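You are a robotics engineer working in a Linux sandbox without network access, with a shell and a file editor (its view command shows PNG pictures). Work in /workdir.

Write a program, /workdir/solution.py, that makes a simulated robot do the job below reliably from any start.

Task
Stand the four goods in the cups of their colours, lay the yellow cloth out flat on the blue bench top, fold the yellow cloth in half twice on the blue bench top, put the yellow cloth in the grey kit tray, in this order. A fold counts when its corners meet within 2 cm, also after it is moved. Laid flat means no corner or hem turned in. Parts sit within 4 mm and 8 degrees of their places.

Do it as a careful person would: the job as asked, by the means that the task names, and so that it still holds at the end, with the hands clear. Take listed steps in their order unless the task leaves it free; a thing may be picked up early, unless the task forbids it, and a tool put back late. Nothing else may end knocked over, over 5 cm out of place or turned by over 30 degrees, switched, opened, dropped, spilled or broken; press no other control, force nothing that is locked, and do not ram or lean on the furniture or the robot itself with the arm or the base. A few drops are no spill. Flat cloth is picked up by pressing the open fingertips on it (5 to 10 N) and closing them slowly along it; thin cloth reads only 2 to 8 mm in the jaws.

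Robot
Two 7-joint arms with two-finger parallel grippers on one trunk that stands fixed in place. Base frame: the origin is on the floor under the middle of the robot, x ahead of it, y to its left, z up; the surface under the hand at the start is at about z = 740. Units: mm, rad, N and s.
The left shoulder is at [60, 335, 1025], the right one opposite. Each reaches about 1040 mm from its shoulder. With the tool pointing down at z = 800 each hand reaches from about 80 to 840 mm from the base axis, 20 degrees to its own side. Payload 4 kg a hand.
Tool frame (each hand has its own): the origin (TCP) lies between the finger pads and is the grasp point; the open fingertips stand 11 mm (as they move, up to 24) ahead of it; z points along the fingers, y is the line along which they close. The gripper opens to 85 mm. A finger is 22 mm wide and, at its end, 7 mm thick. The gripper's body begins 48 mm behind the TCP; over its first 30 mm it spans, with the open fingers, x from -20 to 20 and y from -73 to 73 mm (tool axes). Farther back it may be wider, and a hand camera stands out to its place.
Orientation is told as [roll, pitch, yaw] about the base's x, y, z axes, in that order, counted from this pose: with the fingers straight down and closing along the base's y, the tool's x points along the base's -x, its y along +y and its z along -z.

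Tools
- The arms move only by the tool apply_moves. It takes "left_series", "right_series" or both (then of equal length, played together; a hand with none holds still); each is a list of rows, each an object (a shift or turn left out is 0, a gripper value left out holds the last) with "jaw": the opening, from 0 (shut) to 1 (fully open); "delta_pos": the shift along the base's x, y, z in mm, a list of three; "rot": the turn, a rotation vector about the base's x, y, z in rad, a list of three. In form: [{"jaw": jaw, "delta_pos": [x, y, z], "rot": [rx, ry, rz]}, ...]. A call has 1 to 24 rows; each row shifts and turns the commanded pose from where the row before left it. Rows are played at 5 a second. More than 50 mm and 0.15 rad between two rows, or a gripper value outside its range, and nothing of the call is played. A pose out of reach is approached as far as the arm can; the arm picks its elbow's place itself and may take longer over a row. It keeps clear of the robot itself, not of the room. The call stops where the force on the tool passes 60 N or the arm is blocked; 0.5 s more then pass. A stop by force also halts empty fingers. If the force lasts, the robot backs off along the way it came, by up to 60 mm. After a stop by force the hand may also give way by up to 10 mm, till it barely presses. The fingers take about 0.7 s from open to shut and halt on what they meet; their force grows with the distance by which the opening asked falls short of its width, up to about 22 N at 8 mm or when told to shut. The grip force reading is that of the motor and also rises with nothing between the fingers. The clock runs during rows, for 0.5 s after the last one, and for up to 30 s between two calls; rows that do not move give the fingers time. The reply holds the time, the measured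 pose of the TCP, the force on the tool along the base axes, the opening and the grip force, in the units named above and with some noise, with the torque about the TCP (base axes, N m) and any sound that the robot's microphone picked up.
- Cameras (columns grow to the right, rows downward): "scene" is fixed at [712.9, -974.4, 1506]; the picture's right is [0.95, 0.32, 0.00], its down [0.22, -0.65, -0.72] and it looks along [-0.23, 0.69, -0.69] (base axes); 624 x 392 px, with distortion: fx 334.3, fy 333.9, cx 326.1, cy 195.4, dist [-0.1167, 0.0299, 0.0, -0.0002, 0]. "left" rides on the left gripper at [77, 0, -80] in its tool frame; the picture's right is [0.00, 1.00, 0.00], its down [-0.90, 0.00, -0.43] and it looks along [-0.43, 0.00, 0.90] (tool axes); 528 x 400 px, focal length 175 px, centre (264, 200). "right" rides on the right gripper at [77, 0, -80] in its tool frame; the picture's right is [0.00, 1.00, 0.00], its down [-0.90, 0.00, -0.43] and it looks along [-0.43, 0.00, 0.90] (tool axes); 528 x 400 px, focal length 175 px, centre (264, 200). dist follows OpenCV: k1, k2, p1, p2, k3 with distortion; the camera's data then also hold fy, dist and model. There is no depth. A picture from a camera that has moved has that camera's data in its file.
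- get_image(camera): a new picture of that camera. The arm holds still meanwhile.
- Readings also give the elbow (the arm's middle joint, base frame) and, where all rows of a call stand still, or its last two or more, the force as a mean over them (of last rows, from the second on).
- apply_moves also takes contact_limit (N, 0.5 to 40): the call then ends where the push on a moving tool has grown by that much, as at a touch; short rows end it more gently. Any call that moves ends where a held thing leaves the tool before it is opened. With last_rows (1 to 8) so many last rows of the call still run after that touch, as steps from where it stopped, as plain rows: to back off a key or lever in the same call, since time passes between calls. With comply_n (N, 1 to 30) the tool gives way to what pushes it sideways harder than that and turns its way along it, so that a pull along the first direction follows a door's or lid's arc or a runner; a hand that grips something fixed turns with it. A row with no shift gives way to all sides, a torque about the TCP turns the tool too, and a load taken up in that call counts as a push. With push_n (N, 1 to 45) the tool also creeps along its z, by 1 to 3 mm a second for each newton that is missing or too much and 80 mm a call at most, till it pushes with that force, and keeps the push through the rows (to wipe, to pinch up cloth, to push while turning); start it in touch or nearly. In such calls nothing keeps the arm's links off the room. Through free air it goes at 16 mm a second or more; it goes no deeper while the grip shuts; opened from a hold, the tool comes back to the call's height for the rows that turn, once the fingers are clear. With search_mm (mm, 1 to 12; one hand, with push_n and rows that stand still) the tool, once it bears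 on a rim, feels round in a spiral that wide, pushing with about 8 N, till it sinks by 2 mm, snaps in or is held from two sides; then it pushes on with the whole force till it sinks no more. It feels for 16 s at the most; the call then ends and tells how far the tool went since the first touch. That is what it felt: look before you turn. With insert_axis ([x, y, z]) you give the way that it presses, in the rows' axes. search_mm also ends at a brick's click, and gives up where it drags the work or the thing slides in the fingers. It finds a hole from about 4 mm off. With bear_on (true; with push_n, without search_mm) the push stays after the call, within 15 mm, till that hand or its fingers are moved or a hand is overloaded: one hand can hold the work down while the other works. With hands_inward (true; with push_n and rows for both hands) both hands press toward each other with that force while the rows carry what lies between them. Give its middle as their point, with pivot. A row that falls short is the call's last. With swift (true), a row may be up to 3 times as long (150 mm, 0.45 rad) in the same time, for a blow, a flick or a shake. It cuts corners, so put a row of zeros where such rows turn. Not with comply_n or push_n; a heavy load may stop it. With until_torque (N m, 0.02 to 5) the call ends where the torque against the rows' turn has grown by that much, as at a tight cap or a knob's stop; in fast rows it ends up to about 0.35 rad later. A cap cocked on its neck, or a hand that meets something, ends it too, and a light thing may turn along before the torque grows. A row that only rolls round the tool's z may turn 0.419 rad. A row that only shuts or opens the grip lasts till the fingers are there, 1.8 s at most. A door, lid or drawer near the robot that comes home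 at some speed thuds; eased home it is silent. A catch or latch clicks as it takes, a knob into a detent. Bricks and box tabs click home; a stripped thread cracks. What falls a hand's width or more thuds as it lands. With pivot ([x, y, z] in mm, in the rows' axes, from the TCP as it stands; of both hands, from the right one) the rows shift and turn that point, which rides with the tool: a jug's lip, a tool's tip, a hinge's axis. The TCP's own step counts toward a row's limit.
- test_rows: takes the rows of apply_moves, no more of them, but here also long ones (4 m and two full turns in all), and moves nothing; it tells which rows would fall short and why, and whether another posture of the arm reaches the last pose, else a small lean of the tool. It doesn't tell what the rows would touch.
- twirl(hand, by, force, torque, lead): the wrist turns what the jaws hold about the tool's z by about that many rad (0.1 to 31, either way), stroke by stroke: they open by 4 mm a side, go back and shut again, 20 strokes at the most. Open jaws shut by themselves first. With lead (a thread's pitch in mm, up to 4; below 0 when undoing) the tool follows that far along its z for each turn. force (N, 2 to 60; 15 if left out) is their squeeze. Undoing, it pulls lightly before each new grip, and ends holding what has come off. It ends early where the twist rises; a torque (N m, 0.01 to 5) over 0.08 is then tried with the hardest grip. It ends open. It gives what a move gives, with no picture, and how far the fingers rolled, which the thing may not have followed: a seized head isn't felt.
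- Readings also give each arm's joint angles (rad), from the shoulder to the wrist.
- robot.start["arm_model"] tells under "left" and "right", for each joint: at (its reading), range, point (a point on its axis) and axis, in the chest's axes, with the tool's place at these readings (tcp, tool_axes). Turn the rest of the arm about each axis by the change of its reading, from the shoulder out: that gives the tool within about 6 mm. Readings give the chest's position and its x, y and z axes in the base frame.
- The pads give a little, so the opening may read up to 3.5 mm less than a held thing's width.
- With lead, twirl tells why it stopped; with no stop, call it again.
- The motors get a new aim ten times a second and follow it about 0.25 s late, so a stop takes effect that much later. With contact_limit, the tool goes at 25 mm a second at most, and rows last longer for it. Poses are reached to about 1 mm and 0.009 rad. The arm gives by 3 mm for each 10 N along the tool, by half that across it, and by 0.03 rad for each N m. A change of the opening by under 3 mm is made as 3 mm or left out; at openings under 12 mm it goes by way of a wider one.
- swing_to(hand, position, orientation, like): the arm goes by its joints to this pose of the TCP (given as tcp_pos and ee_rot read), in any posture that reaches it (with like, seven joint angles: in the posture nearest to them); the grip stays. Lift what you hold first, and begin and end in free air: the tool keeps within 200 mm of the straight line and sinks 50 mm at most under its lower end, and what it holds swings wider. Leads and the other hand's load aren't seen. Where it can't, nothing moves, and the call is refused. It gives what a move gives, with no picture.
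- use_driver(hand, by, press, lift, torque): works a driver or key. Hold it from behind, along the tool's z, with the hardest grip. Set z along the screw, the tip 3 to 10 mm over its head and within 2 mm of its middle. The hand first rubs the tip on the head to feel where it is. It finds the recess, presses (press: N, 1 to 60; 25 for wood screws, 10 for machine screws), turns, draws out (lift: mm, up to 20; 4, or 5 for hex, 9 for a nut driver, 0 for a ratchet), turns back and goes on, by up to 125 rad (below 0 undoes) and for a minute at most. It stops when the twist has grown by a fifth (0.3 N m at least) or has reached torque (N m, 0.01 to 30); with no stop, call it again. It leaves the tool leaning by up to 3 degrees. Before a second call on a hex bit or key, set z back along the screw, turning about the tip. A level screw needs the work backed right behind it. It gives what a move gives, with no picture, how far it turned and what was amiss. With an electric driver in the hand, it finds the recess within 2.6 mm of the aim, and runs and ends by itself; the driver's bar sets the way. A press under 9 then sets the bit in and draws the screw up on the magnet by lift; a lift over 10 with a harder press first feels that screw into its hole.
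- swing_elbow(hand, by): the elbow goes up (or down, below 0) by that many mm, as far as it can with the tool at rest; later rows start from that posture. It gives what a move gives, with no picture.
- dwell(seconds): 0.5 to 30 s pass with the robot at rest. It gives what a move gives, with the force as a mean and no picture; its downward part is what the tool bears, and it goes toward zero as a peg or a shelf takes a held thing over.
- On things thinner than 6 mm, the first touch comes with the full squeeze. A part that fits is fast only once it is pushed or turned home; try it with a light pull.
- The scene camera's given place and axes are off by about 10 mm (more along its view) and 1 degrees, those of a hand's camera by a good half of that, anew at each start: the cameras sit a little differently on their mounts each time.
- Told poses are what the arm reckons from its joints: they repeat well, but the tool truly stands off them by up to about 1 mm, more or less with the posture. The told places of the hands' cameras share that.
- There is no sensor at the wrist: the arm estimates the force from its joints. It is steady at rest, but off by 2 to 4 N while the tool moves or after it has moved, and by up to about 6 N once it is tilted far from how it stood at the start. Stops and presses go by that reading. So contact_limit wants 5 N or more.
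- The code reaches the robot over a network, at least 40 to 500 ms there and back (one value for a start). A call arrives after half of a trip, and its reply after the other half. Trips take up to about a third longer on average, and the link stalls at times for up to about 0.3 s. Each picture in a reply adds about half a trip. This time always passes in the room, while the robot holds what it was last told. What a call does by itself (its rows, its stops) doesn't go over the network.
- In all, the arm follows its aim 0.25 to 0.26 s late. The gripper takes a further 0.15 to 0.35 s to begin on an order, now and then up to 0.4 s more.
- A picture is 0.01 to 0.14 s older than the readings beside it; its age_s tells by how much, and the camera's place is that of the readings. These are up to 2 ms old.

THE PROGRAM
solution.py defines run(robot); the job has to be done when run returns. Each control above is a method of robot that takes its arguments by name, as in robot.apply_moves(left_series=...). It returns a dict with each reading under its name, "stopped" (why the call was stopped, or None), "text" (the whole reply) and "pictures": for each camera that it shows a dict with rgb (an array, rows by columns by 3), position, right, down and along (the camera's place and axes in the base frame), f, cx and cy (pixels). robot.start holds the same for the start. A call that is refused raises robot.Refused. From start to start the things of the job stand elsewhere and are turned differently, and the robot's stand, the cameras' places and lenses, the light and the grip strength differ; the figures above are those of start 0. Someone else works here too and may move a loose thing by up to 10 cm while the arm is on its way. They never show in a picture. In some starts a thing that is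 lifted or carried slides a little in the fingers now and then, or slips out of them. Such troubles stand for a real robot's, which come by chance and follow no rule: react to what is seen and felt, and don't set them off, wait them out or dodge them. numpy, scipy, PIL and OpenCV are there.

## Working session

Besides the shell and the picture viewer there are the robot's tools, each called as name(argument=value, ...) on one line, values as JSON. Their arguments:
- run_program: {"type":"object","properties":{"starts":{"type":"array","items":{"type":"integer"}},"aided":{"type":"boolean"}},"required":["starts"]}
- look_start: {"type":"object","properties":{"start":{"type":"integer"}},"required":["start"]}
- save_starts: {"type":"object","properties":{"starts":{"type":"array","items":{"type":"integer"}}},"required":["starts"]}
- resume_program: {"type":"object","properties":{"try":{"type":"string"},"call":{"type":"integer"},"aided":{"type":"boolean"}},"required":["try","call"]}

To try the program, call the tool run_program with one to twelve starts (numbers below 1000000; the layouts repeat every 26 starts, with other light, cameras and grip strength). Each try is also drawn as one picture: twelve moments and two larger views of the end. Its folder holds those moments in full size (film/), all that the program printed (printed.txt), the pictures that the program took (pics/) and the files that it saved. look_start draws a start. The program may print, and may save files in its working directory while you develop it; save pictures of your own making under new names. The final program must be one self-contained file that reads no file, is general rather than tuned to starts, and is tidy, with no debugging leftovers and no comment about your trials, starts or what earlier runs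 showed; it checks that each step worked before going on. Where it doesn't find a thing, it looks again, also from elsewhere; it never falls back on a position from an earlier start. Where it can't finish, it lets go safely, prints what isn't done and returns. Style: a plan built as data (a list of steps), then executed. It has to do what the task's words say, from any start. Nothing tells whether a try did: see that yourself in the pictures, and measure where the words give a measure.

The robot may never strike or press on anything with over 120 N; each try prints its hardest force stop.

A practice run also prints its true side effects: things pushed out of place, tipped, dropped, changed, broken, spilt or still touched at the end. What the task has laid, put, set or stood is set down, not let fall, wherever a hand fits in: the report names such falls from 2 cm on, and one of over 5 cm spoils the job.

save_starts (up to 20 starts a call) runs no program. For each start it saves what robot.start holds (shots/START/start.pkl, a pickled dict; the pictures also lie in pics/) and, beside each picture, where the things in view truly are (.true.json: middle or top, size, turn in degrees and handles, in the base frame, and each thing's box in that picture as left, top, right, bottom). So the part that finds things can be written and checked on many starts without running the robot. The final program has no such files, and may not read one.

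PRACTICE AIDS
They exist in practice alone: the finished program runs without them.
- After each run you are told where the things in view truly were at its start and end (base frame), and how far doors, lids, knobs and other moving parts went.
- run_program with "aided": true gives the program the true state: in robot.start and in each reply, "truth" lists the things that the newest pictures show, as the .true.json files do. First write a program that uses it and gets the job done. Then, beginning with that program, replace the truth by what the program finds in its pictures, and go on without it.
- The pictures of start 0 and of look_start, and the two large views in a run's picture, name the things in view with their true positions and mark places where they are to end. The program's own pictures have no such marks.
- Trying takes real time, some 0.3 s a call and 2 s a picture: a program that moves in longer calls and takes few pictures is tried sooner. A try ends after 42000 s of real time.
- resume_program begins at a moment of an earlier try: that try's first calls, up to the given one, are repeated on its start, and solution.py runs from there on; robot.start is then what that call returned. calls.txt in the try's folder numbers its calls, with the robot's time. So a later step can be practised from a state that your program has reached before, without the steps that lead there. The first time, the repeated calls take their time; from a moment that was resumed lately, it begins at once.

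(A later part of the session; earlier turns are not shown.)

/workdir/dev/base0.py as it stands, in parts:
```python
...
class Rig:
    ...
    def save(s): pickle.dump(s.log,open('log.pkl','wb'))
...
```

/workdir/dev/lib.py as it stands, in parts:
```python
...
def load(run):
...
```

```bash
cd /workdir && for s in 193 194 195 196 197 198 199 200 201 202 203 204; do d=runs/109_start$s; echo $s $(stat -c %y $d/calls.txt | cut -c12-19) $(ls $d/pics/*.png | wc -l) $(stat -c %y $(ls -t $d/pics/*.png | head -1) | cut -c12-19) $(stat -c %y $(ls -t $d/pics/*.png | tail -1) | cut -c12-19); done; nproc; ls runs/109_start202/pics/*.png | xargs -n1 basename | sort -n | tail -24 | tr '\n' ' '; cat src/70_cloth_seen.py src/90_plan.py
```

```text
193 00:00:00 144 00:00:00 00:00:00
194 00:00:00 86 00:00:00 00:00:00
195 00:00:00 167 00:00:00 00:00:00
196 00:00:00 86 00:00:00 00:00:00
197 00:00:00 111 00:00:00 00:00:00
198 00:00:00 81 00:00:00 00:00:00
199 00:00:00 121 00:00:00 00:00:00
200 00:00:00 89 00:00:00 00:00:00
201 00:00:00 164 00:00:00 00:00:00
202 00:00:00 273 00:00:00 00:00:00
203 00:00:00 101 00:00:00 00:00:00
204 00:00:00 107 00:00:00 00:00:00
2
1623_left.png 1634_left.png 1636_left.png 1638_left.png 1640_left.png 1650_left.png 1662_left.png 1669_left.png 1681_left.png 1696_left.png 1707_left.png 1729_left.png 1737_left.png 1742_right.png 1744_right.png 1746_right.png 1754_left.png 1759_right.png 1769_left.png 1789_right.png 1792_right.png 1794_right.png 1796_right.png 1803_right.png # ---------------------------------------------------------------- the cloth's outline

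CLOTH = 315.0    # side of the square cloth
SPACING = 2.0    # between the points of an outline


def cross(a, b):
    return a[..., 0] * b[..., 1] - a[..., 1] * b[..., 0]


class Outline:
    """The cloth's silhouette on a level surface, as evenly spaced points that run anticlockwise."""

    def __init__(self, points):
        points = gaussian_filter1d(points, 0.8, axis=0, mode="wrap")
        area = cross(points, np.roll(points, -1, 0)).sum() / 2
        loop = np.r_[points, points[:1]][::int(np.sign(area))]
        run = np.r_[0, np.cumsum(np.linalg.norm(np.diff(loop, axis=0), axis=1))]
        self.points = np.stack([np.interp(np.arange(0, run[-1], SPACING), run, loop[:, k]) for k in (0, 1)], 1)
        self.area = abs(float(area))
        moments = cv2.moments(self.points.astype(np.float32))
        self.middle = np.array([moments["m10"], moments["m01"]]) / moments["m00"]

    @property
    def spread(self):
        """The share of the cloth's full area that it covers."""
        return self.area / CLOTH ** 2

    def angles(self, arm):
        """The inner angle at every point, between the points that far before and after it."""
        steps = int(arm / SPACING)
        before, after = (np.roll(self.points, shift, 0) - self.points for shift in (steps, -steps))
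        return np.arctan2(cross(after, before), (after * before).sum(1)) % (2 * np.pi)

    @cached_property
    def corners(self):
        """Indices of the points where the outline bends sharply outward."""
        angles = (self.angles(10.0) + self.angles(24.0) + self.angles(44.0)) / 3
        return np.flatnonzero((angles == minimum_filter1d(angles, 17, mode="wrap")) & (angles < 2.5))

    def between(self, first, last):
        """The points from one index on to another."""
        return self.points[(first + np.arange((last - first) % len(self.points) + 1)) % len(self.points)]

    def depth(self, xy):
        """How far a point lies inside the outline."""
        return cv2.pointPolygonTest(self.points.astype(np.float32), tuple(map(float, xy)), True)

    @cached_property
    def frame(self):
        """The four corners, anticlockwise, of the quadrilateral whose sides fit the outline best."""
        corners = cv2.boxPoints(cv2.minAreaRect(self.points.astype(np.float32))).astype(float)
        corners = corners[::int(np.sign(cross(corners[1] - corners[0], corners[2] - corners[1])))]
        for _ in range(3):
            sides = np.roll(corners, -1, 0) - corners
            offsets = self.points[:, None] - corners
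            nearest = np.abs(cross(sides, offsets) / np.linalg.norm(sides, axis=1)).argmin(1)
            shares = (offsets * sides).sum(2) / (sides ** 2).sum(1)
            lines = []
            for k in range(4):
                points = self.points[(nearest == k) & (np.abs(shares[:, k] - 0.5) < 0.42)]
                points = points if len(points) > 5 else corners[[k, (k + 1) % 4]]
                lines.append(cv2.fitLine(points.astype(np.float32), cv2.DIST_L1, 0, 0.01, 0.01).reshape(2, 2))
            if any(abs(cross(lines[k - 1][0], lines[k][0])) < 0.5 for k in range(4)):
                break
            corners = np.array([p + u * cross(q - p, v) / cross(u, v)
                                for (u, p), (v, q) in zip(lines[-1:] + lines, lines)], float)
        return corners

    @cached_property
    def tips(self):
        """The frame's corners, moved to where they just enclose the outline close by."""
        tips = []
        for k, corner in enumerate(self.frame):
            sides = (self.frame[k - 1] - corner, corner - self.frame[(k + 1) % 4])
            normals = np.array([across(unit(side)) for side in sides])
            close = self.points[np.linalg.norm(self.points - corner, axis=1) < self.corner_gaps[k] + 20]
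            tips.append(np.linalg.solve(normals, (close @ normals.T).max(0)))
        return np.array(tips)

    @property
    def sides(self):
        return np.linalg.norm(np.roll(self.frame, -1, 0) - self.frame, axis=1)

    @property
    def corner_gaps(self):
        """How far the outline stays from each corner of its frame."""
        return np.linalg.norm(self.points[:, None] - self.frame, axis=2).min(0)

    def corner_toward(self, way):
        """The index of the frame's corner that lies farthest in a direction."""
        return int(np.argmax(self.frame @ way))

    def side_toward(self, way):
        """The index of the frame's side, and of its first corner, that faces a direction."""
        return int(np.argmax(cross(way, np.roll(self.frame, -1, 0) - self.frame)))

    def side_point(self, k, share=0.5):
        """The place on the outline at a share of the way along the frame's side k, and the inward direction there."""
        a, b, c, d = np.roll(self.frame, -k, 0)
        point = a + share * (b - a)
        inward = unit(d + share * (c - d) - point)
        offsets = self.points - point
        close = (np.abs(cross(offsets, inward)) < 30) & (offsets @ inward < 60)
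        return point + inward * (np.median(offsets[close] @ inward) if close.any() else 0.0), inward

    @property
    def raggedness(self):
        """The greatest distance from the outline to its frame."""
        frame = self.frame.astype(np.float32)
        return max(abs(cv2.pointPolygonTest(frame, tuple(point), True)) for point in self.points)


def cloth_mask(view):
    return cv2.morphologyEx(view.mask("yellow"), cv2.MORPH_CLOSE, disc(1))


def trace_cloth(view, level=BENCH_Z + 2):
    """The outline of the largest yellow patch in a picture (or None), and whether all of it shows."""
    count, labels, stats, _ = cv2.connectedComponentsWithStats(cloth_mask(view))
    if count < 2 or stats[1:, cv2.CC_STAT_AREA].max() < 300:
        return None, False
    patch = (labels == 1 + stats[1:, cv2.CC_STAT_AREA].argmax()).astype(np.uint8)
    pixels, normals = view.outline(patch)
    if len(pixels) < 30:
        return None, False
    beyond = pixels + 4 * normals
    fingers = (sample(view.hsv[..., 1], beyond) < 0.2) & (beyond[:, 1] > 0.55 * view.size[1])
    whole = view.inside(cv2.findNonZero(patch)[:, 0], 5).all() and fingers.sum() < 4
    return Outline(view.on_level(pixels, level)), bool(whole)


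def bluntness(view, outline, k):
    """How far the cloth's border in a close picture stays from where the edges at the outline's corner k would meet."""
    corner = outline.frame[k]
    points = view.on_level(view.outline(view.mask("yellow"))[0], BENCH_Z + 2)
    points = points[np.linalg.norm(points - corner, axis=1) < 90]
    lines = []
    for j in (1, -1):
        edge = unit(outline.frame[(k + j) % 4] - corner)
        near = points[(np.abs((points - corner) @ edge - 36) < 20) & (np.abs(cross(edge, points - corner)) < 14)]
        if len(near) < 10:
            return max(outline.corner_gaps[k], 12.0)
        lines.append((np.median(cross(edge, near - corner)), edge))
    offsets, edges = zip(*lines)
    meeting = corner + np.linalg.solve([across(edge) for edge in edges], offsets)
    outward = -unit(edges[0] + edges[1])
    return float(((meeting - points) @ outward).min())


def outer_tips(view, corner, outward, level):
    """The tips of folded cloth's layers that stick out farthest at a corner, in a close picture."""
    borders = cv2.findContours(cloth_mask(view), cv2.RETR_EXTERNAL, cv2.CHAIN_APPROX_NONE)[0]
    border = Outline(max(borders, key=cv2.contourArea)[:, 0].astype(float))
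    angles = border.angles(6.0)
    tips = view.on_level(border.points[(angles == minimum_filter1d(angles, 5, mode="wrap")) & (angles < 2.35)], level)
    tips = tips[np.linalg.norm(tips - corner, axis=1) < 45]
    return [tips[np.argmax(tips @ turned(outward, angle))] for angle in (-0.6, 0.0, 0.6) if len(tips)]


def upper_tip(view, corner, outward, level):
    """The tip of the top layer, which is the largest patch near the corner that no edge crosses; or None."""
    shade = cv2.GaussianBlur(np.log(view.rgb[..., :2].sum(2) + 0.02), (0, 0), 0.9)
    slopes = [(1250 * cv2.Sobel(shade, cv2.CV_32F, *order)).astype(np.int16) for order in ((1, 0), (0, 1))]
    smooth = cv2.erode(view.mask("yellow") & (cv2.Canny(*slopes, 240, 400, L2gradient=True) == 0), disc(4))
    places = view.on_level(np.indices(view.size).T, level)
    smooth[np.linalg.norm(places - corner, axis=2) > 60] = 0
    if not smooth.any():
        return None
    labels = cv2.connectedComponents(smooth)[1]
    patch = places[labels == np.bincount(labels[smooth > 0]).argmax()]
    return patch[np.argmax(patch @ outward)] + 3 * outward


def tips_apart(view, corner, outward, level):
    """How far apart the layers' tips at a corner appear, across the line of sight."""
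    upper = upper_tip(view, corner, outward, level)
    if upper is None:
        return np.inf
    rays = at([upper] + outer_tips(view, corner, outward, level), level) - view.eye
    rays *= norm(rays.mean(0)) / np.linalg.norm(rays, axis=1, keepdims=True)
    return float(np.linalg.norm(rays[:, None] - rays, axis=2).max())
# ---------------------------------------------------------------- the plan

def stand_clear(job):
    """Check that the goods still stand in their cups, and take the hands away."""
    check_cups(job)
    if len(job.seated) < len(GOODS):
        stand_goods(job)
    park(job)


def leave_cloth(job):
    free_hands(job)
    look_at_cloth(job)


# After trouble in a step, the hands let go by its release and it is tried again. If the cloth is spoilt or the trouble
# comes again, the plan goes on so many steps back. It is given up once a step has used up its tries.
Step = namedtuple("Step", "title action release back tries")

PLAN = [
    Step("find the bench and the tray", get_bearings, Job.unwind, back=0, tries=3),
    Step("stand the four goods in their cups", stand_goods, free_carrier, back=0, tries=3),
    Step("lay the cloth out flat", spread_cloth, free_hands, back=0, tries=3),
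    Step("fold the cloth in half", fold_once, leave_cloth, back=1, tries=7),
    Step("fold the cloth in half again", fold_again, leave_cloth, back=2, tries=7),
    Step("see that the corners meet", check_on_bench, leave_cloth, back=3, tries=6),
    Step("put the cloth in the tray", stow_cloth, leave_cloth, back=4, tries=6),
    Step("check the tray and stand clear", stand_clear, free_carrier, back=0, tries=2),
]


def attempt(action, job):
    """Carry out an action. Returns the trouble that it ran into, or None."""
    try:
        action(job)
    except Trouble as trouble:
        return trouble
    except (ArithmeticError, IndexError, ValueError, cv2.error) as error:
        return Spoilt(f"what was seen makes no sense ({error})")
    return None


def run(robot):
    job, index, failures, repeating = Job(robot), 0, [0] * len(PLAN), False
    while index < len(PLAN):
        step = PLAN[index]
        trouble = attempt(step.action, job)
        if trouble is None:
            note(f"Done: {step.title} (at {job.arms.state['t']:.0f} s).")
            index, repeating = index + 1, False
            continue
        note(f"Could not {step.title}: {trouble}.")
        attempt(step.release, job)
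        failures[index] += 1
        if failures[index] == step.tries:
            attempt(park, job)
            note("Not done: " + "; ".join(step.title for step in PLAN[index:]) + ".")
            return
        repeating = not (repeating or isinstance(trouble, Spoilt))
        index -= 0 if repeating else step.back
```

```bash
cd /workdir && cat > /tmp/mont.py <<'EOF'
import sys, glob, os
from PIL import Image, ImageDraw
d, n0, n1, cols = sys.argv[1], int(sys.argv[2]), int(sys.argv[3]), int(sys.argv[4])
fs = sorted(glob.glob(f'runs/{d}/pics/*.png'), key=lambda f: int(os.path.basename(f).split('_')[0]))
fs = [f for f in fs if n0 <= int(os.path.basename(f).split('_')[0]) <= n1]
W,H=528,400
sc = float(sys.argv[5]) if len(sys.argv)>5 else 1
W,H=int(W*sc),int(H*sc)
im = Image.new('RGB',(W*cols,H*((len(fs)+cols-1)//cols)))
for i,f in enumerate(fs):
    a=Image.open(f).convert('RGB').resize((W,H)); ImageDraw.Draw(a).text((4,4),os.path.basename(f),fill=(255,255,255)); im.paste(a,(W*(i%cols),H*(i//cols)))
im.save(sys.argv[6] if len(sys.argv)>6 else '/tmp/m.png')
EOF
python3 /tmp/mont.py 109_start197 476 615 4 0.9
```

```text
(no output)
```

View /tmp/m.png

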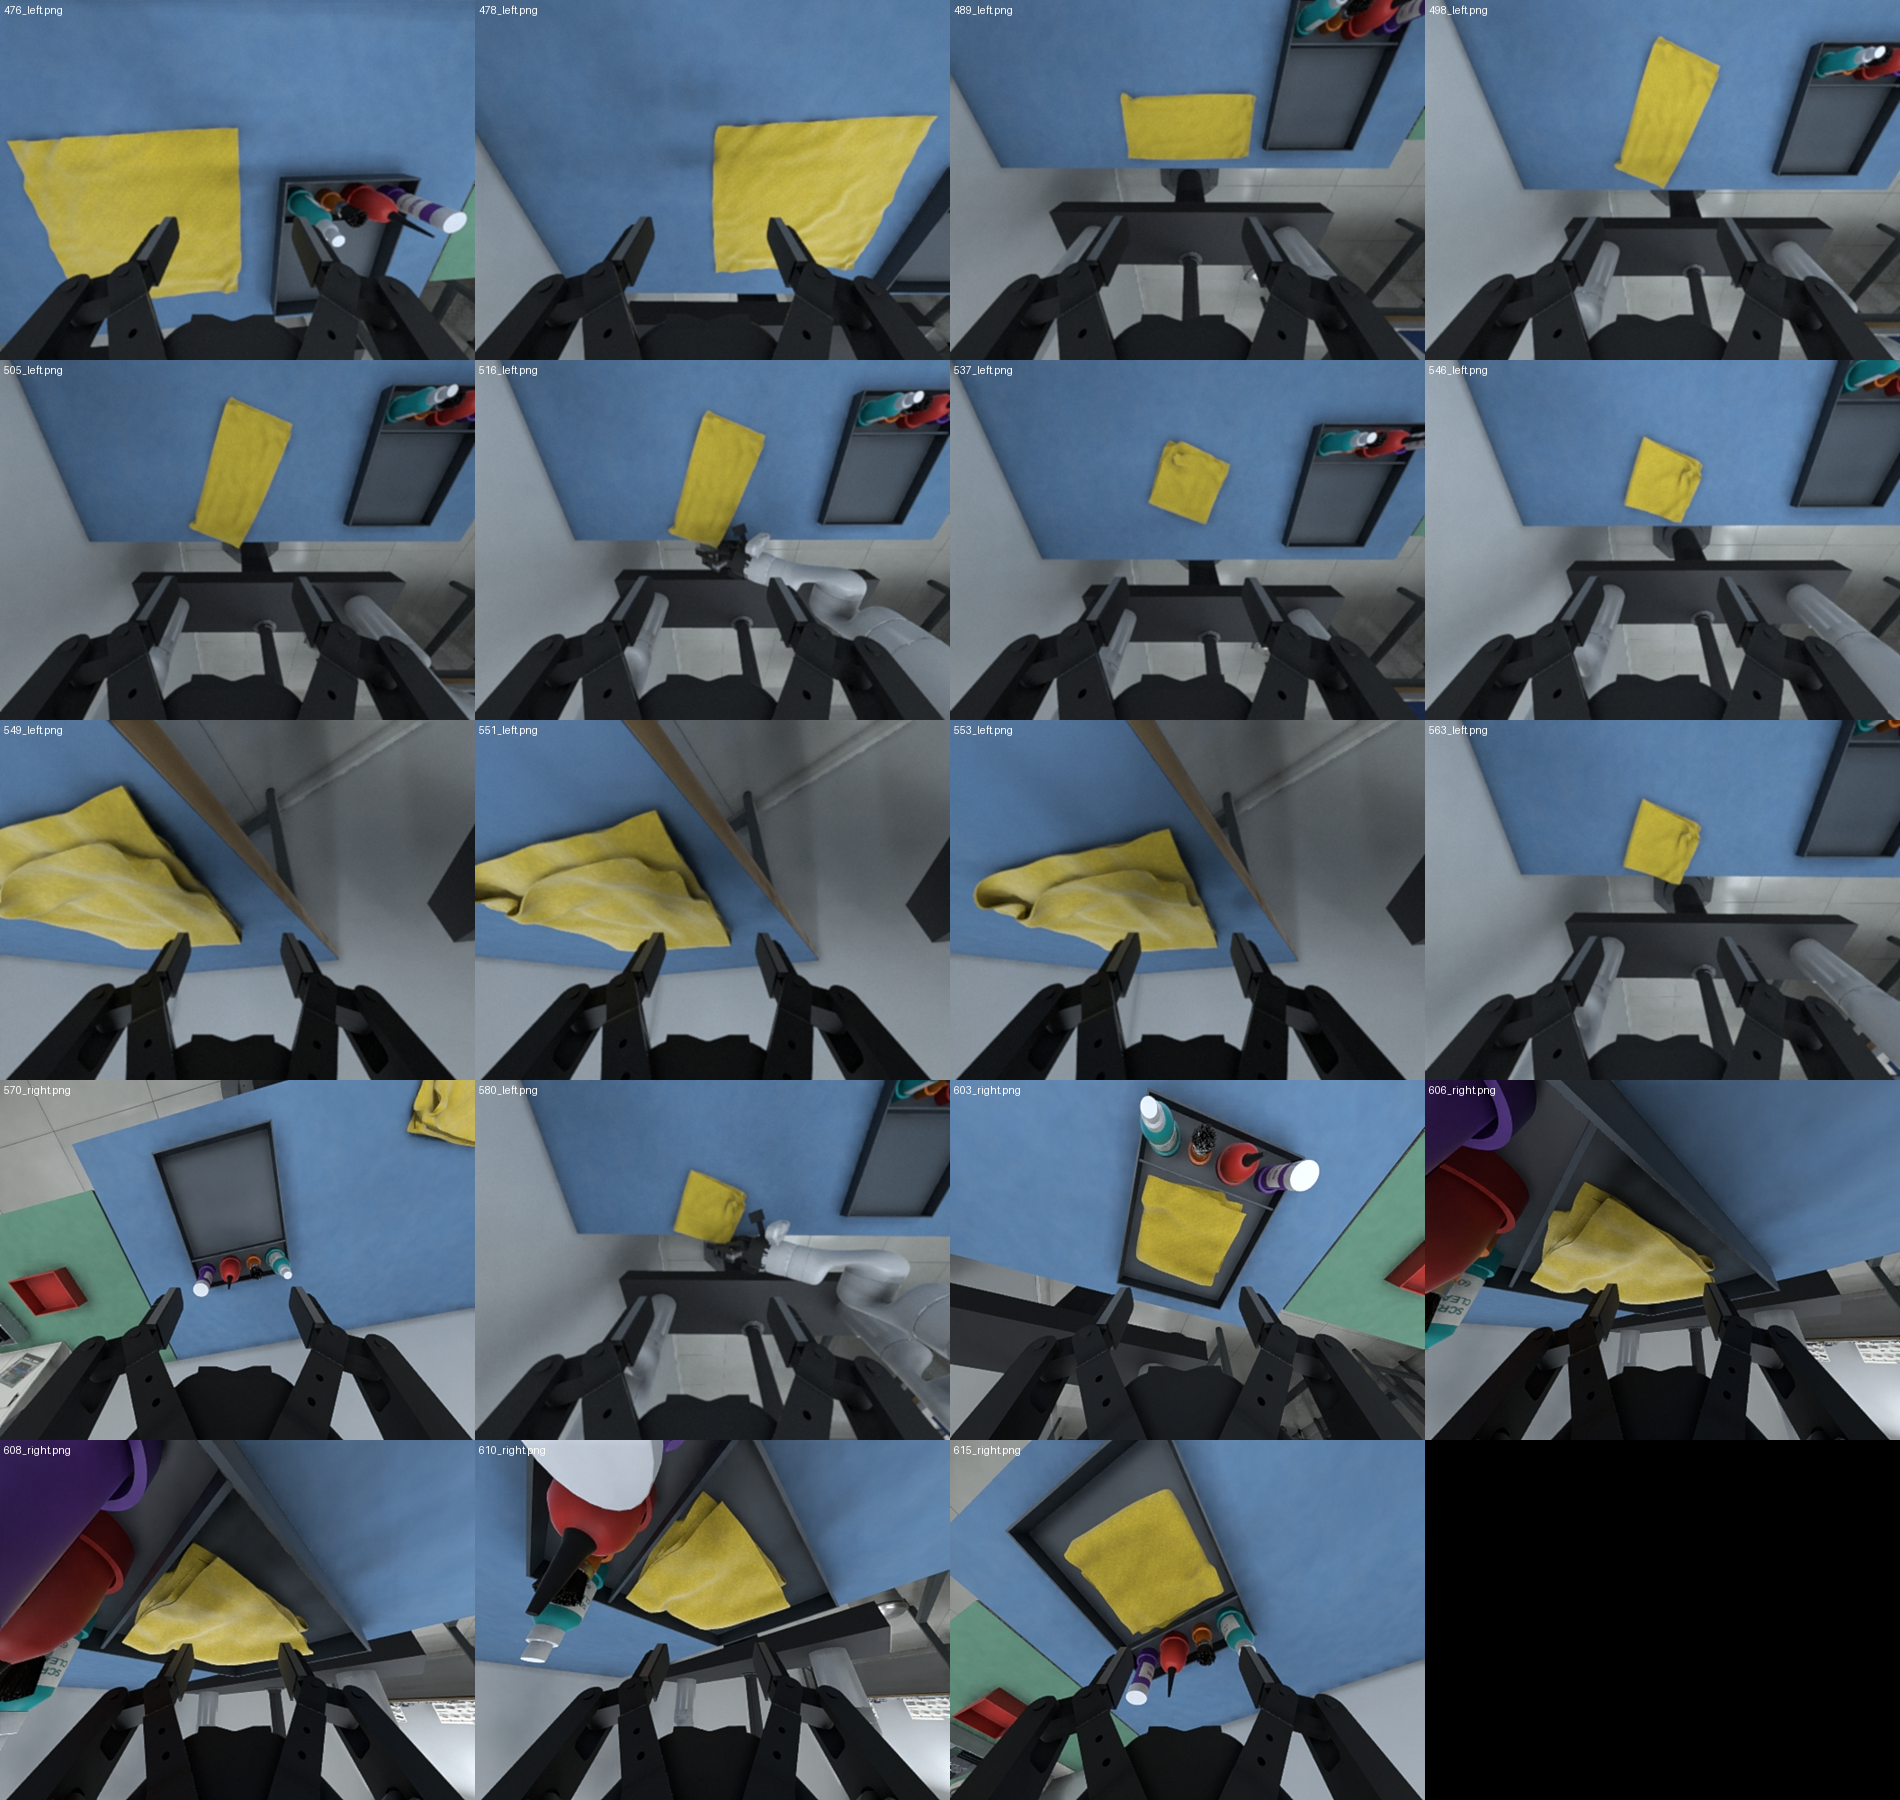

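```bash
cd /workdir && python3 /tmp/mont.py 109_start202 1638 1803 5 0.72
```

```text
(no output)
```

View /tmp/m.png

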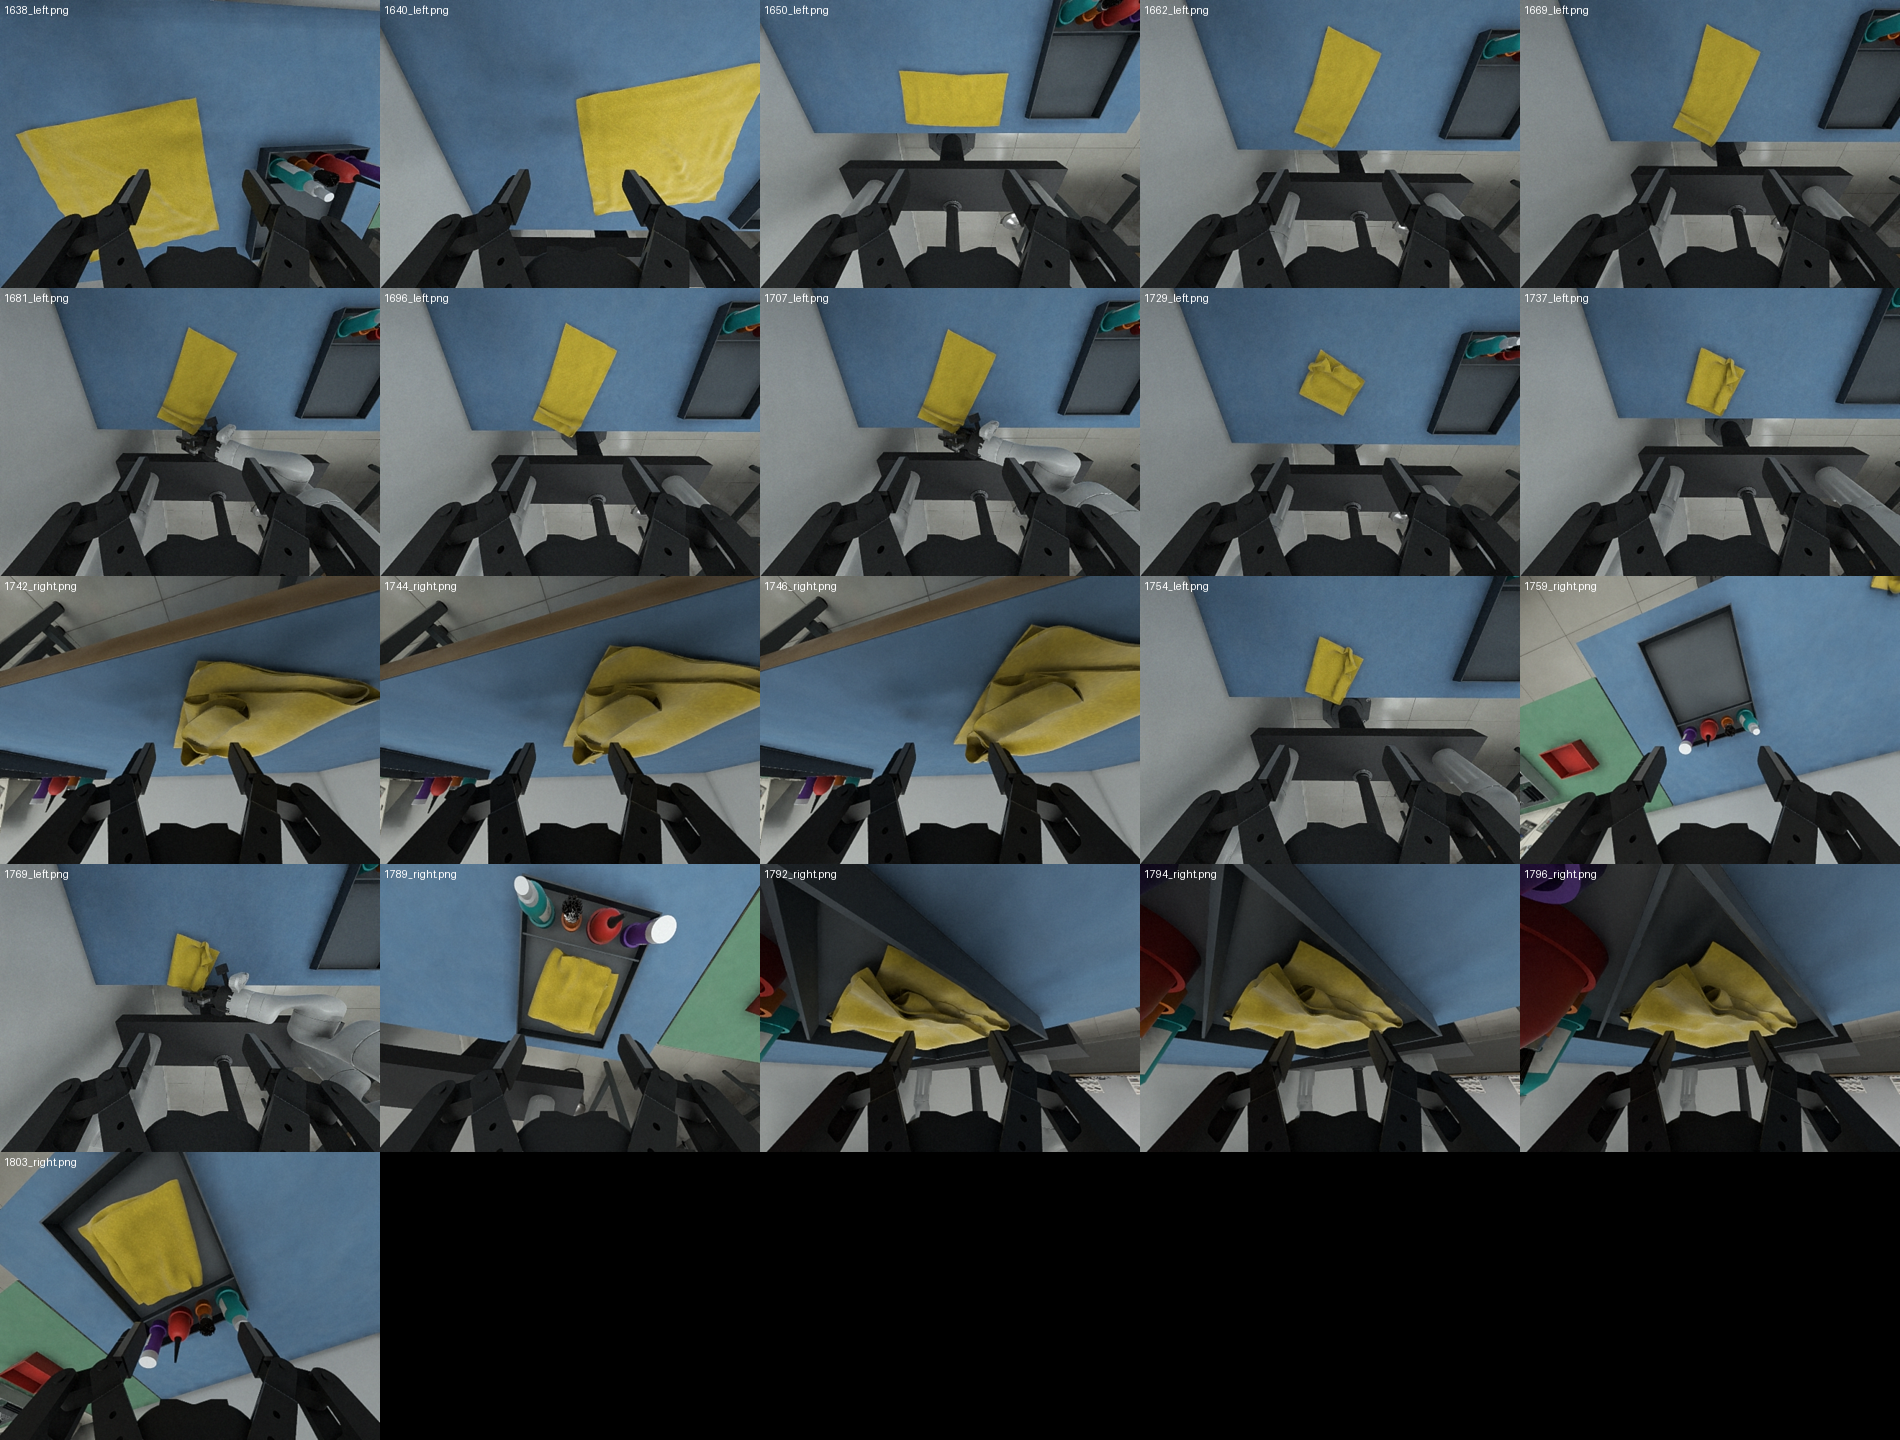

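```bash
cd /workdir
cat dev/nearset.py dev/t_g4.py; cat src/30_views.py; cat dev/build.sh
```

```text
# cache of close-ups with truth: nearset.py NNN..
import sys,re; sys.path.insert(0,'/workdir/dev'); from lib import *
f='/workdir/dev/near.pkl'; S=pickle.load(open(f,'rb')) if os.path.exists(f) else {}
for n in sys.argv[1:]:
  for d in sorted(glob.glob('/workdir/runs/%s*'%n)):
    hits=re.findall(r'## res near (bench|tray) call (\d+)',open(d+'/dbg.txt').read())
    if not hits: continue
    L,cams,V=load(os.path.basename(d)); calls={int(i):w for w,i in hits}; top=None; key=None
    for v in V:
        if v.i not in calls:
            top=v; key=None; continue
        pack=lambda v:(v.hand,vars(v.camera),L[v.i][1]['pictures'][v.hand],v.tcp)
        if key is None:
            t=thing(v.truth,'cloth'); key=(os.path.basename(d),calls[v.i],v.i); S[key]=dict(top=pack(top),views=[],truth=t and np.array(t['own_corners']))
        S[key]['views'].append(pack(v))
pickle.dump(S,open(f,'wb')); print(len(S))
# the program's corner measure on the cached close-ups: t_g4.py [regex]
import sys,re; sys.path.insert(0,'/workdir/dev'); from lib import *
def mk(p):
    c=Camera.__new__(Camera); vars(c).update(p[1]); return View(p[0],c,p[2],p[3])
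S=pickle.load(open('/workdir/dev/near.pkl','rb')); ims=[]; rows=[]
for key,s in S.items():
    if sys.argv[1:] and not re.search(sys.argv[1],'%s %s'%key[:2]): continue
    floor=740 if key[1]=='bench' else 744; o=trace_cloth(mk(s['top']),floor+5)[0]; C=s['truth']
    corner=o.tips[np.linalg.norm(o.tips-C.mean(0)[:2],axis=1).argmin()]; out=unit(corner-o.middle); gaps=[]; z0=floor+5
    for p in s['views']:
        v=mk(p); gaps.append(tips_apart(v,corner,out,z0)); u=upper_tip(v,corner,out,z0); tips=outer_tips(v,corner,out,z0)+[corner if u is None else u]
        h=60; Z=200; P=v.project(C); m=np.clip(P.mean(0).astype(int),h,v.size-h); z=Z/2/h; im=np.clip(bgr(v)*1.3,0,255).astype(np.uint8)
        im=cv2.resize(im[m[1]-h:m[1]+h,m[0]-h:m[0]+h],(Z,Z),interpolation=cv2.INTER_CUBIC)
        for q in P: cv2.circle(im,tuple(int(x) for x in (q-m+h+0.5)*z),2,(255,0,0),-1)
        for j,q in enumerate(v.project(at(tips,z0))): cv2.circle(im,tuple(int(x) for x in (q-m+h+0.5)*z),5,(0,0,255) if j==len(tips)-1 else (0,255,0),1)
        cv2.putText(im,'%s %s e%.0f g%.0f'%(key[0][-3:],key[1],np.linalg.norm(C[:,None]-C,axis=2).max(),gaps[-1]),(4,14),0,0.5,(255,255,255),1); ims.append(im)
    rows.append((np.linalg.norm(C[:,None]-C,axis=2).max(),np.linalg.norm((C[:,None]-C)[...,:2],axis=2).max(),key[0][-3:],key[1][0],gaps))
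print('; '.join('%.0f/%.0f %s%s %s'%(*r[:4],','.join('%.0f'%g for g in r[4])) for r in sorted(rows)))
tile(ims[:54],9 if len(ims)>24 else 6)
# ---------------------------------------------------------------- pictures

BENCH_COLOUR = np.array([88.0, 116.0, 142.0])
# Hue (degrees), half width of the hue band, least saturation.
HUES = {"red": (1, 12, 0.42), "orange": (24, 10, 0.45), "yellow": (52, 16, 0.3), "teal": (180, 15, 0.5),
        "blue": (210, 12, 0.24), "purple": (263, 24, 0.38)}


def sample(image, pixels):
    """Bilinear values of a picture or mask at (column, row) positions."""
    where = [pixels[..., 1], pixels[..., 0]]
    if image.ndim == 3:
        return np.stack([sample(image[..., k], pixels) for k in range(image.shape[2])], -1)
    return map_coordinates(image, where, order=1, mode="nearest", output=np.float32)


def disc(radius):
    return cv2.getStructuringElement(cv2.MORPH_ELLIPSE, (2 * radius + 1, 2 * radius + 1))


class Camera:
    """A hand's camera: its told mount, its colour balance and the correction found by calibration
    (shift and turn in its own axes, and the relative error of the focal length)."""

    def __init__(self, picture, tcp):
        self.mount = np.array([picture[k] for k in ("right", "down", "along")]) @ (picture["position"] - tcp)
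        self.fix = np.zeros(7)
        self.gain = np.ones(3, np.float32)

    def balance(self, picture):
        """Scale the colours so that the bench top gets its usual blue."""
        hsv = cv2.cvtColor(picture["rgb"].astype(np.float32) / 255, cv2.COLOR_RGB2HSV)
        bluish = (np.abs(hsv[..., 0] - 210) < 18) & (hsv[..., 1] > 0.17) & (hsv[..., 2] > 0.25)
        if bluish.sum() > 2000:
            bluish &= hsv[..., 1] > 0.75 * np.percentile(hsv[..., 1][bluish], 90)
            self.gain = (BENCH_COLOUR / np.median(picture["rgb"][bluish], 0)).astype(np.float32)


class View:
    """One picture of a hand's camera with the pose it was taken from."""

    def __init__(self, hand, camera, picture, tcp):
        self.hand, self.camera, self.tcp = hand, camera, np.array(tcp, float)
        self.told_axes = np.array([picture[k] for k in ("right", "down", "along")], float)
        self.told_focal, self.centre = picture["f"], np.array([picture["cx"], picture["cy"]], float)
        rgb = picture["rgb"]
        if np.any(picture.get("dist", 0)):
            lens = np.array([[picture["f"], 0, picture["cx"]], [0, picture["fy"], picture["cy"]], [0, 0, 1]])
            square = lens.copy()
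            square[1, 1] = picture["f"]
            rgb = cv2.undistort(rgb, lens, np.asarray(picture["dist"], float), None, square)
        self.rgb = rgb.astype(np.float32) * camera.gain / 255
        self.size = np.array(rgb.shape[1::-1])
        self._masks = {}

    def frame(self, fix=None):
        fix = self.camera.fix if fix is None else fix
        return (self.tcp + (self.camera.mount + fix[:3]) @ self.told_axes,
                turn(-fix[3:6]) @ self.told_axes, self.told_focal * (1 + fix[6]))

    @property
    def eye(self):
        return self.frame()[0]

    def project(self, points, fix=None):
        eye, axes, focal = self.frame(fix)
        local = (points - eye) @ axes.T
        return local[..., :2] / np.maximum(local[..., 2:], 1.0) * focal + self.centre

    def on_level(self, pixels, z, fix=None):
        """Where the rays through pixels meet the level z."""
        eye, axes, focal = self.frame(fix)
        rays = at((np.asarray(pixels, float) - self.centre) / focal, 1.0) @ axes
        return eye[:2] + rays[..., :2] * ((z - eye[2]) / np.minimum(rays[..., 2], -0.02))[..., None]

    def inside(self, pixels, border=2):
        return np.all((pixels >= border) & (pixels <= self.size - 1 - border), -1)

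    @cached_property
    def hsv(self):
        return cv2.cvtColor(cv2.GaussianBlur(self.rgb, (0, 0), 0.7), cv2.COLOR_RGB2HSV)

    def mask(self, colour):
        if colour not in self._masks:
            hue, width, least = HUES[colour]
            h, s, v = cv2.split(self.hsv)
            self._masks[colour] = ((np.abs((h - hue + 180) % 360 - 180) < width) & (s > least)
                                   & (v > (0.2 if colour == "blue" else 0.12))).astype(np.uint8)
        return self._masks[colour]

    @cached_property
    def backdrop(self):
        """Mask of greys that are neither as dark as the fingers nor as light as a label."""
        _, s, v = cv2.split(self.hsv)
        return ((s < 0.3) & (v > 0.14) & (v < 0.5)).astype(np.uint8)

    def fill(self, points, grow=0):
        """Mask of the convex hull of points in space."""
        image = np.zeros(self.size[::-1], np.uint8)
        pixels = np.clip(self.project(points.reshape(-1, 3)), -4000, 4000)
        cv2.fillConvexPoly(image, cv2.convexHull(np.round(pixels * 8).astype(np.int32)), 1, shift=3)
        return cv2.dilate(image, disc(grow)) if grow else image

    def outline(self, mask):
        """Points on the border of a mask, moved to where the colour is half way between both sides,
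        and their outward normals."""
        contours = cv2.findContours(mask, cv2.RETR_EXTERNAL, cv2.CHAIN_APPROX_NONE)[0]
        points = np.concatenate([c[:, 0] for c in contours if len(c) > 8] + [np.zeros((0, 2))]).astype(float)
        points = points[self.inside(points, 5)]
        soft = cv2.GaussianBlur(mask.astype(np.float32), (0, 0), 1.5)
        normals = -np.stack([sample(cv2.Sobel(soft, cv2.CV_32F, *k), points) for k in ((1, 0), (0, 1))], 1)
        normals /= np.linalg.norm(normals, axis=1, keepdims=True) + 1e-6
        steps = np.linspace(-2.5, 3.5, 13)
        colours = sample(self.rgb, points[:, None] + steps[:, None] * normals[:, None])
        colours -= colours.mean(2, keepdims=True)
        contrast = colours[:, :2].mean(1) - colours[:, -2:].mean(1)
        share = np.einsum("nsk,nk->ns", colours - colours[:, -2:].mean(1, keepdims=True), contrast)
        share = np.clip(share / ((contrast ** 2).sum(1, keepdims=True) + 1e-6), 0, 1)
        return points + normals * (steps[0] - 0.25 + 0.5 * share.sum(1))[:, None], normals


def circle(count):
    angles = np.arange(count) * 2 * np.pi / count
    return np.stack([np.cos(angles), np.sin(angles)], 1)
#!/bin/bash
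# usage: build.sh [extra files inserted before the hook]
cd /workdir; (for f in src/*.py "$@" dev/hook.py; do cat $f; echo; echo; done) > solution.py; python3 -m py_compile solution.py
```

```bash
cd /workdir && cat dev/lib.py | head -60; cat runs/109_start197/pics/549_left.json; python3 -c "
import pickle
S=pickle.load(open('dev/near.pkl','rb')); print(len(S)); print([ (k[0],k[1][0]) for k in S])"
```

```text
import glob,pickle,sys,time,os
os.environ.setdefault('OMP_NUM_THREADS','1'); os.environ.setdefault('OPENBLAS_NUM_THREADS','1')
exec(compile('\n\n'.join(open(f).read() for f in sorted(glob.glob('/workdir/src/*.py'))),'sol','exec'))
def debug(*a):
    if os.environ.get("D"): print("   ",*a)
VAR = dict(trip=7.0, bias=9.0, lee=8.0, pics=False, depth=43.0, push=13.0, splay=0.08, tilt=0.12)
def unevenness(o): return max((1-o.spread)/0.035,(CLOTH-o.sides.min())/12,o.corner_gaps.max()/10,o.raggedness/8)
np.set_printoptions(precision=2,suppress=True,linewidth=200)
def load(run):
    L=pickle.load(open(f'/workdir/runs/{run}/log.pkl','rb')); st=L[0][1]; cams={}; V=[]
    for e in L:
        for p in (e[1].get('pictures') or {}).values():
            if 'jpg' in p: p['rgb']=cv2.imdecode(np.frombuffer(p.pop('jpg'),np.uint8),1)[...,::-1].copy()
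    for h in HANDS:
        if os.path.exists(f'/workdir/runs/{run}/job.pkl'):
            cams[h]=Camera.__new__(Camera); vars(cams[h]).update(pickle.load(open(f'/workdir/runs/{run}/job.pkl','rb'))['cams'][h])
        else: cams[h]=Camera(st['pictures'][h],np.array(st[h+'_tcp_pos'])); cams[h].balance(st['pictures'][h])
    last=None
    for i,e in enumerate(L):
        r=e[1]
        if 'left_tcp_pos' in r: last=r
        for h in HANDS:
            if h in r.get('pictures',{}) and last:
                v=View(h,cams[h],r['pictures'][h],last[h+'_tcp_pos']); v.i=i; v.state=last; v.truth=r.get('truth'); V.append(v)
    return L,cams,V
def thing(T,n,key='centre'):
    for t in T or []:
        if n in t['name'] and key in t: return t
def bgr(v): return np.clip(v.rgb[:,:,::-1]*255,0,255).astype('uint8').copy()
def tile(ims,cols,out='/workdir/view/a.png',sc=1):
    ims=[cv2.resize(i,None,fx=sc,fy=sc,interpolation=cv2.INTER_AREA if sc<1 else cv2.INTER_CUBIC) for i in ims]
    h=max(i.shape[0] for i in ims); w=max(i.shape[1] for i in ims)
    ims=[cv2.copyMakeBorder(i,0,h-i.shape[0],0,w-i.shape[1],0) for i in ims]
    while len(ims)%cols: ims.append(np.zeros_like(ims[0]))
    cv2.imwrite(out,np.vstack([np.hstack(ims[i:i+cols]) for i in range(0,len(ims),cols)]))
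_cal={}
def loadc(run):
    L,cams,V=load(run); f=f'/workdir/runs/{run}/fix.pkl'
    if os.path.exists(f'/workdir/runs/{run}/job.pkl'):
        j=pickle.load(open(f'/workdir/runs/{run}/job.pkl','rb')); return L,cams,V,Bench(*j['bench']),Tray(*j['tray'])
    if not os.path.exists(f):
        k=next((i for i in range(2,len(V)-7) if [v.hand for v in V[i:i+8]]==['left','right']*4),None)
        b,t,a=calibrate(V[k:k+8],cams); pickle.dump(({h:cams[h].fix for h in cams},tuple(b),tuple(t)),open(f,'wb'))
    fx,b,t=pickle.load(open(f,'rb'))
    for h in cams: cams[h].fix=fx[h]
    return L,cams,V,Bench(*b),Tray(*t)
def topview(v,c=None,half=230,cell=1.0,z=743,marks=True):
    t=thing(v.truth,'cloth')
    if c is None: c=np.array(t['centre'][:2])
    g=np.arange(half,-half,-cell); G=np.stack(np.meshgrid(g,g,indexing='ij'),-1)+c
    im=cv2.remap(bgr(v),v.project(at(G,z)).astype('float32'),None,cv2.INTER_CUBIC)
    if t and marks:
        for k,p in enumerate(t['own_corners']):
            q=v.on_level(v.project(np.array(p)),z); px=((c+half-q)/cell)[::-1].astype(int)
            cv2.circle(im,tuple(map(int,px)),4,(0,0,255) if p[2]<748 else (255,0,255),1); cv2.putText(im,str(k),(int(px[0])+5,int(px[1])-5),0,0.4,(0,0,0),1)
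    return im
def draw_outline(im,o,c,half=230,frame=True):
    px=lambda q:tuple(int(round(x)) for x in (c+half-q)[::-1])
    for p in o.points[::2]: cv2.circle(im,px(p),0,(0,0,0),-1)
    for k in o.corners: cv2.circle(im,px(o.points[k]),6,(255,255,255),1)
{"position": [280.1, 103.3, 806.6], "right": [-0.8065, 0.5912, -0.0034], "down": [0.2929, 0.4045, 0.8664], "along": [0.5137, 0.6977, -0.4993], "f": 175.4, "cx": 264.0, "cy": 200.0, "age_s": 0.022}65
[('102_start135', 'b'), ('102_start135', 't'), ('102_start136', 'b'), ('102_start136', 't'), ('102_start137', 'b'), ('102_start137', 't'), ('102_start139', 'b'), ('102_start139', 't'), ('102_start144', 'b'), ('102_start144', 't'), ('102_start146', 'b'), ('102_start150', 'b'), ('102_start150', 't'), ('102_start153', 'b'), ('102_start153', 't'), ('104_start170', 'b'), ('104_start170', 't'), ('104_start172', 'b'), ('104_start172', 't'), ('104_start173', 'b'), ('104_start173', 't'), ('104_start174', 'b'), ('104_start174', 't'), ('104_start175', 'b'), ('104_start175', 't'), ('104_start176', 'b'), ('104_start176', 't'), ('104_start177', 'b'), ('104_start177', 't'), ('104_start179', 'b'), ('104_start179', 't'), ('104_start180', 'b'), ('104_start180', 't'), ('104_start181', 'b'), ('104_start181', 't'), ('108_start178', 'b'), ('108_start178', 't'), ('108_start182', 'b'), ('108_start182', 't'), ('108_start182', 'b'), ('108_start182', 't'), ('108_start183', 'b'), ('108_start184', 'b'), ('108_start184', 'b'), ('108_start185', 'b'), ('108_start185', 't'), ('108_start185', 'b'), ('108_start186', 'b'), ('108_start186', 't'), ('108_start186', 'b'), ('108_start186', 't'), ('108_start187', 'b'), ('108_start187', 't'), ('108_start187', 'b'), ('108_start188', 'b'), ('108_start188', 't'), ('108_start188', 'b'), ('108_start189', 'b'), ('108_start189',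 't'), ('108_start189', 'b'), ('108_start190', 'b'), ('108_start190', 't'), ('108_start191', 'b'), ('108_start192', 'b'), ('108_start192', 't')]
```

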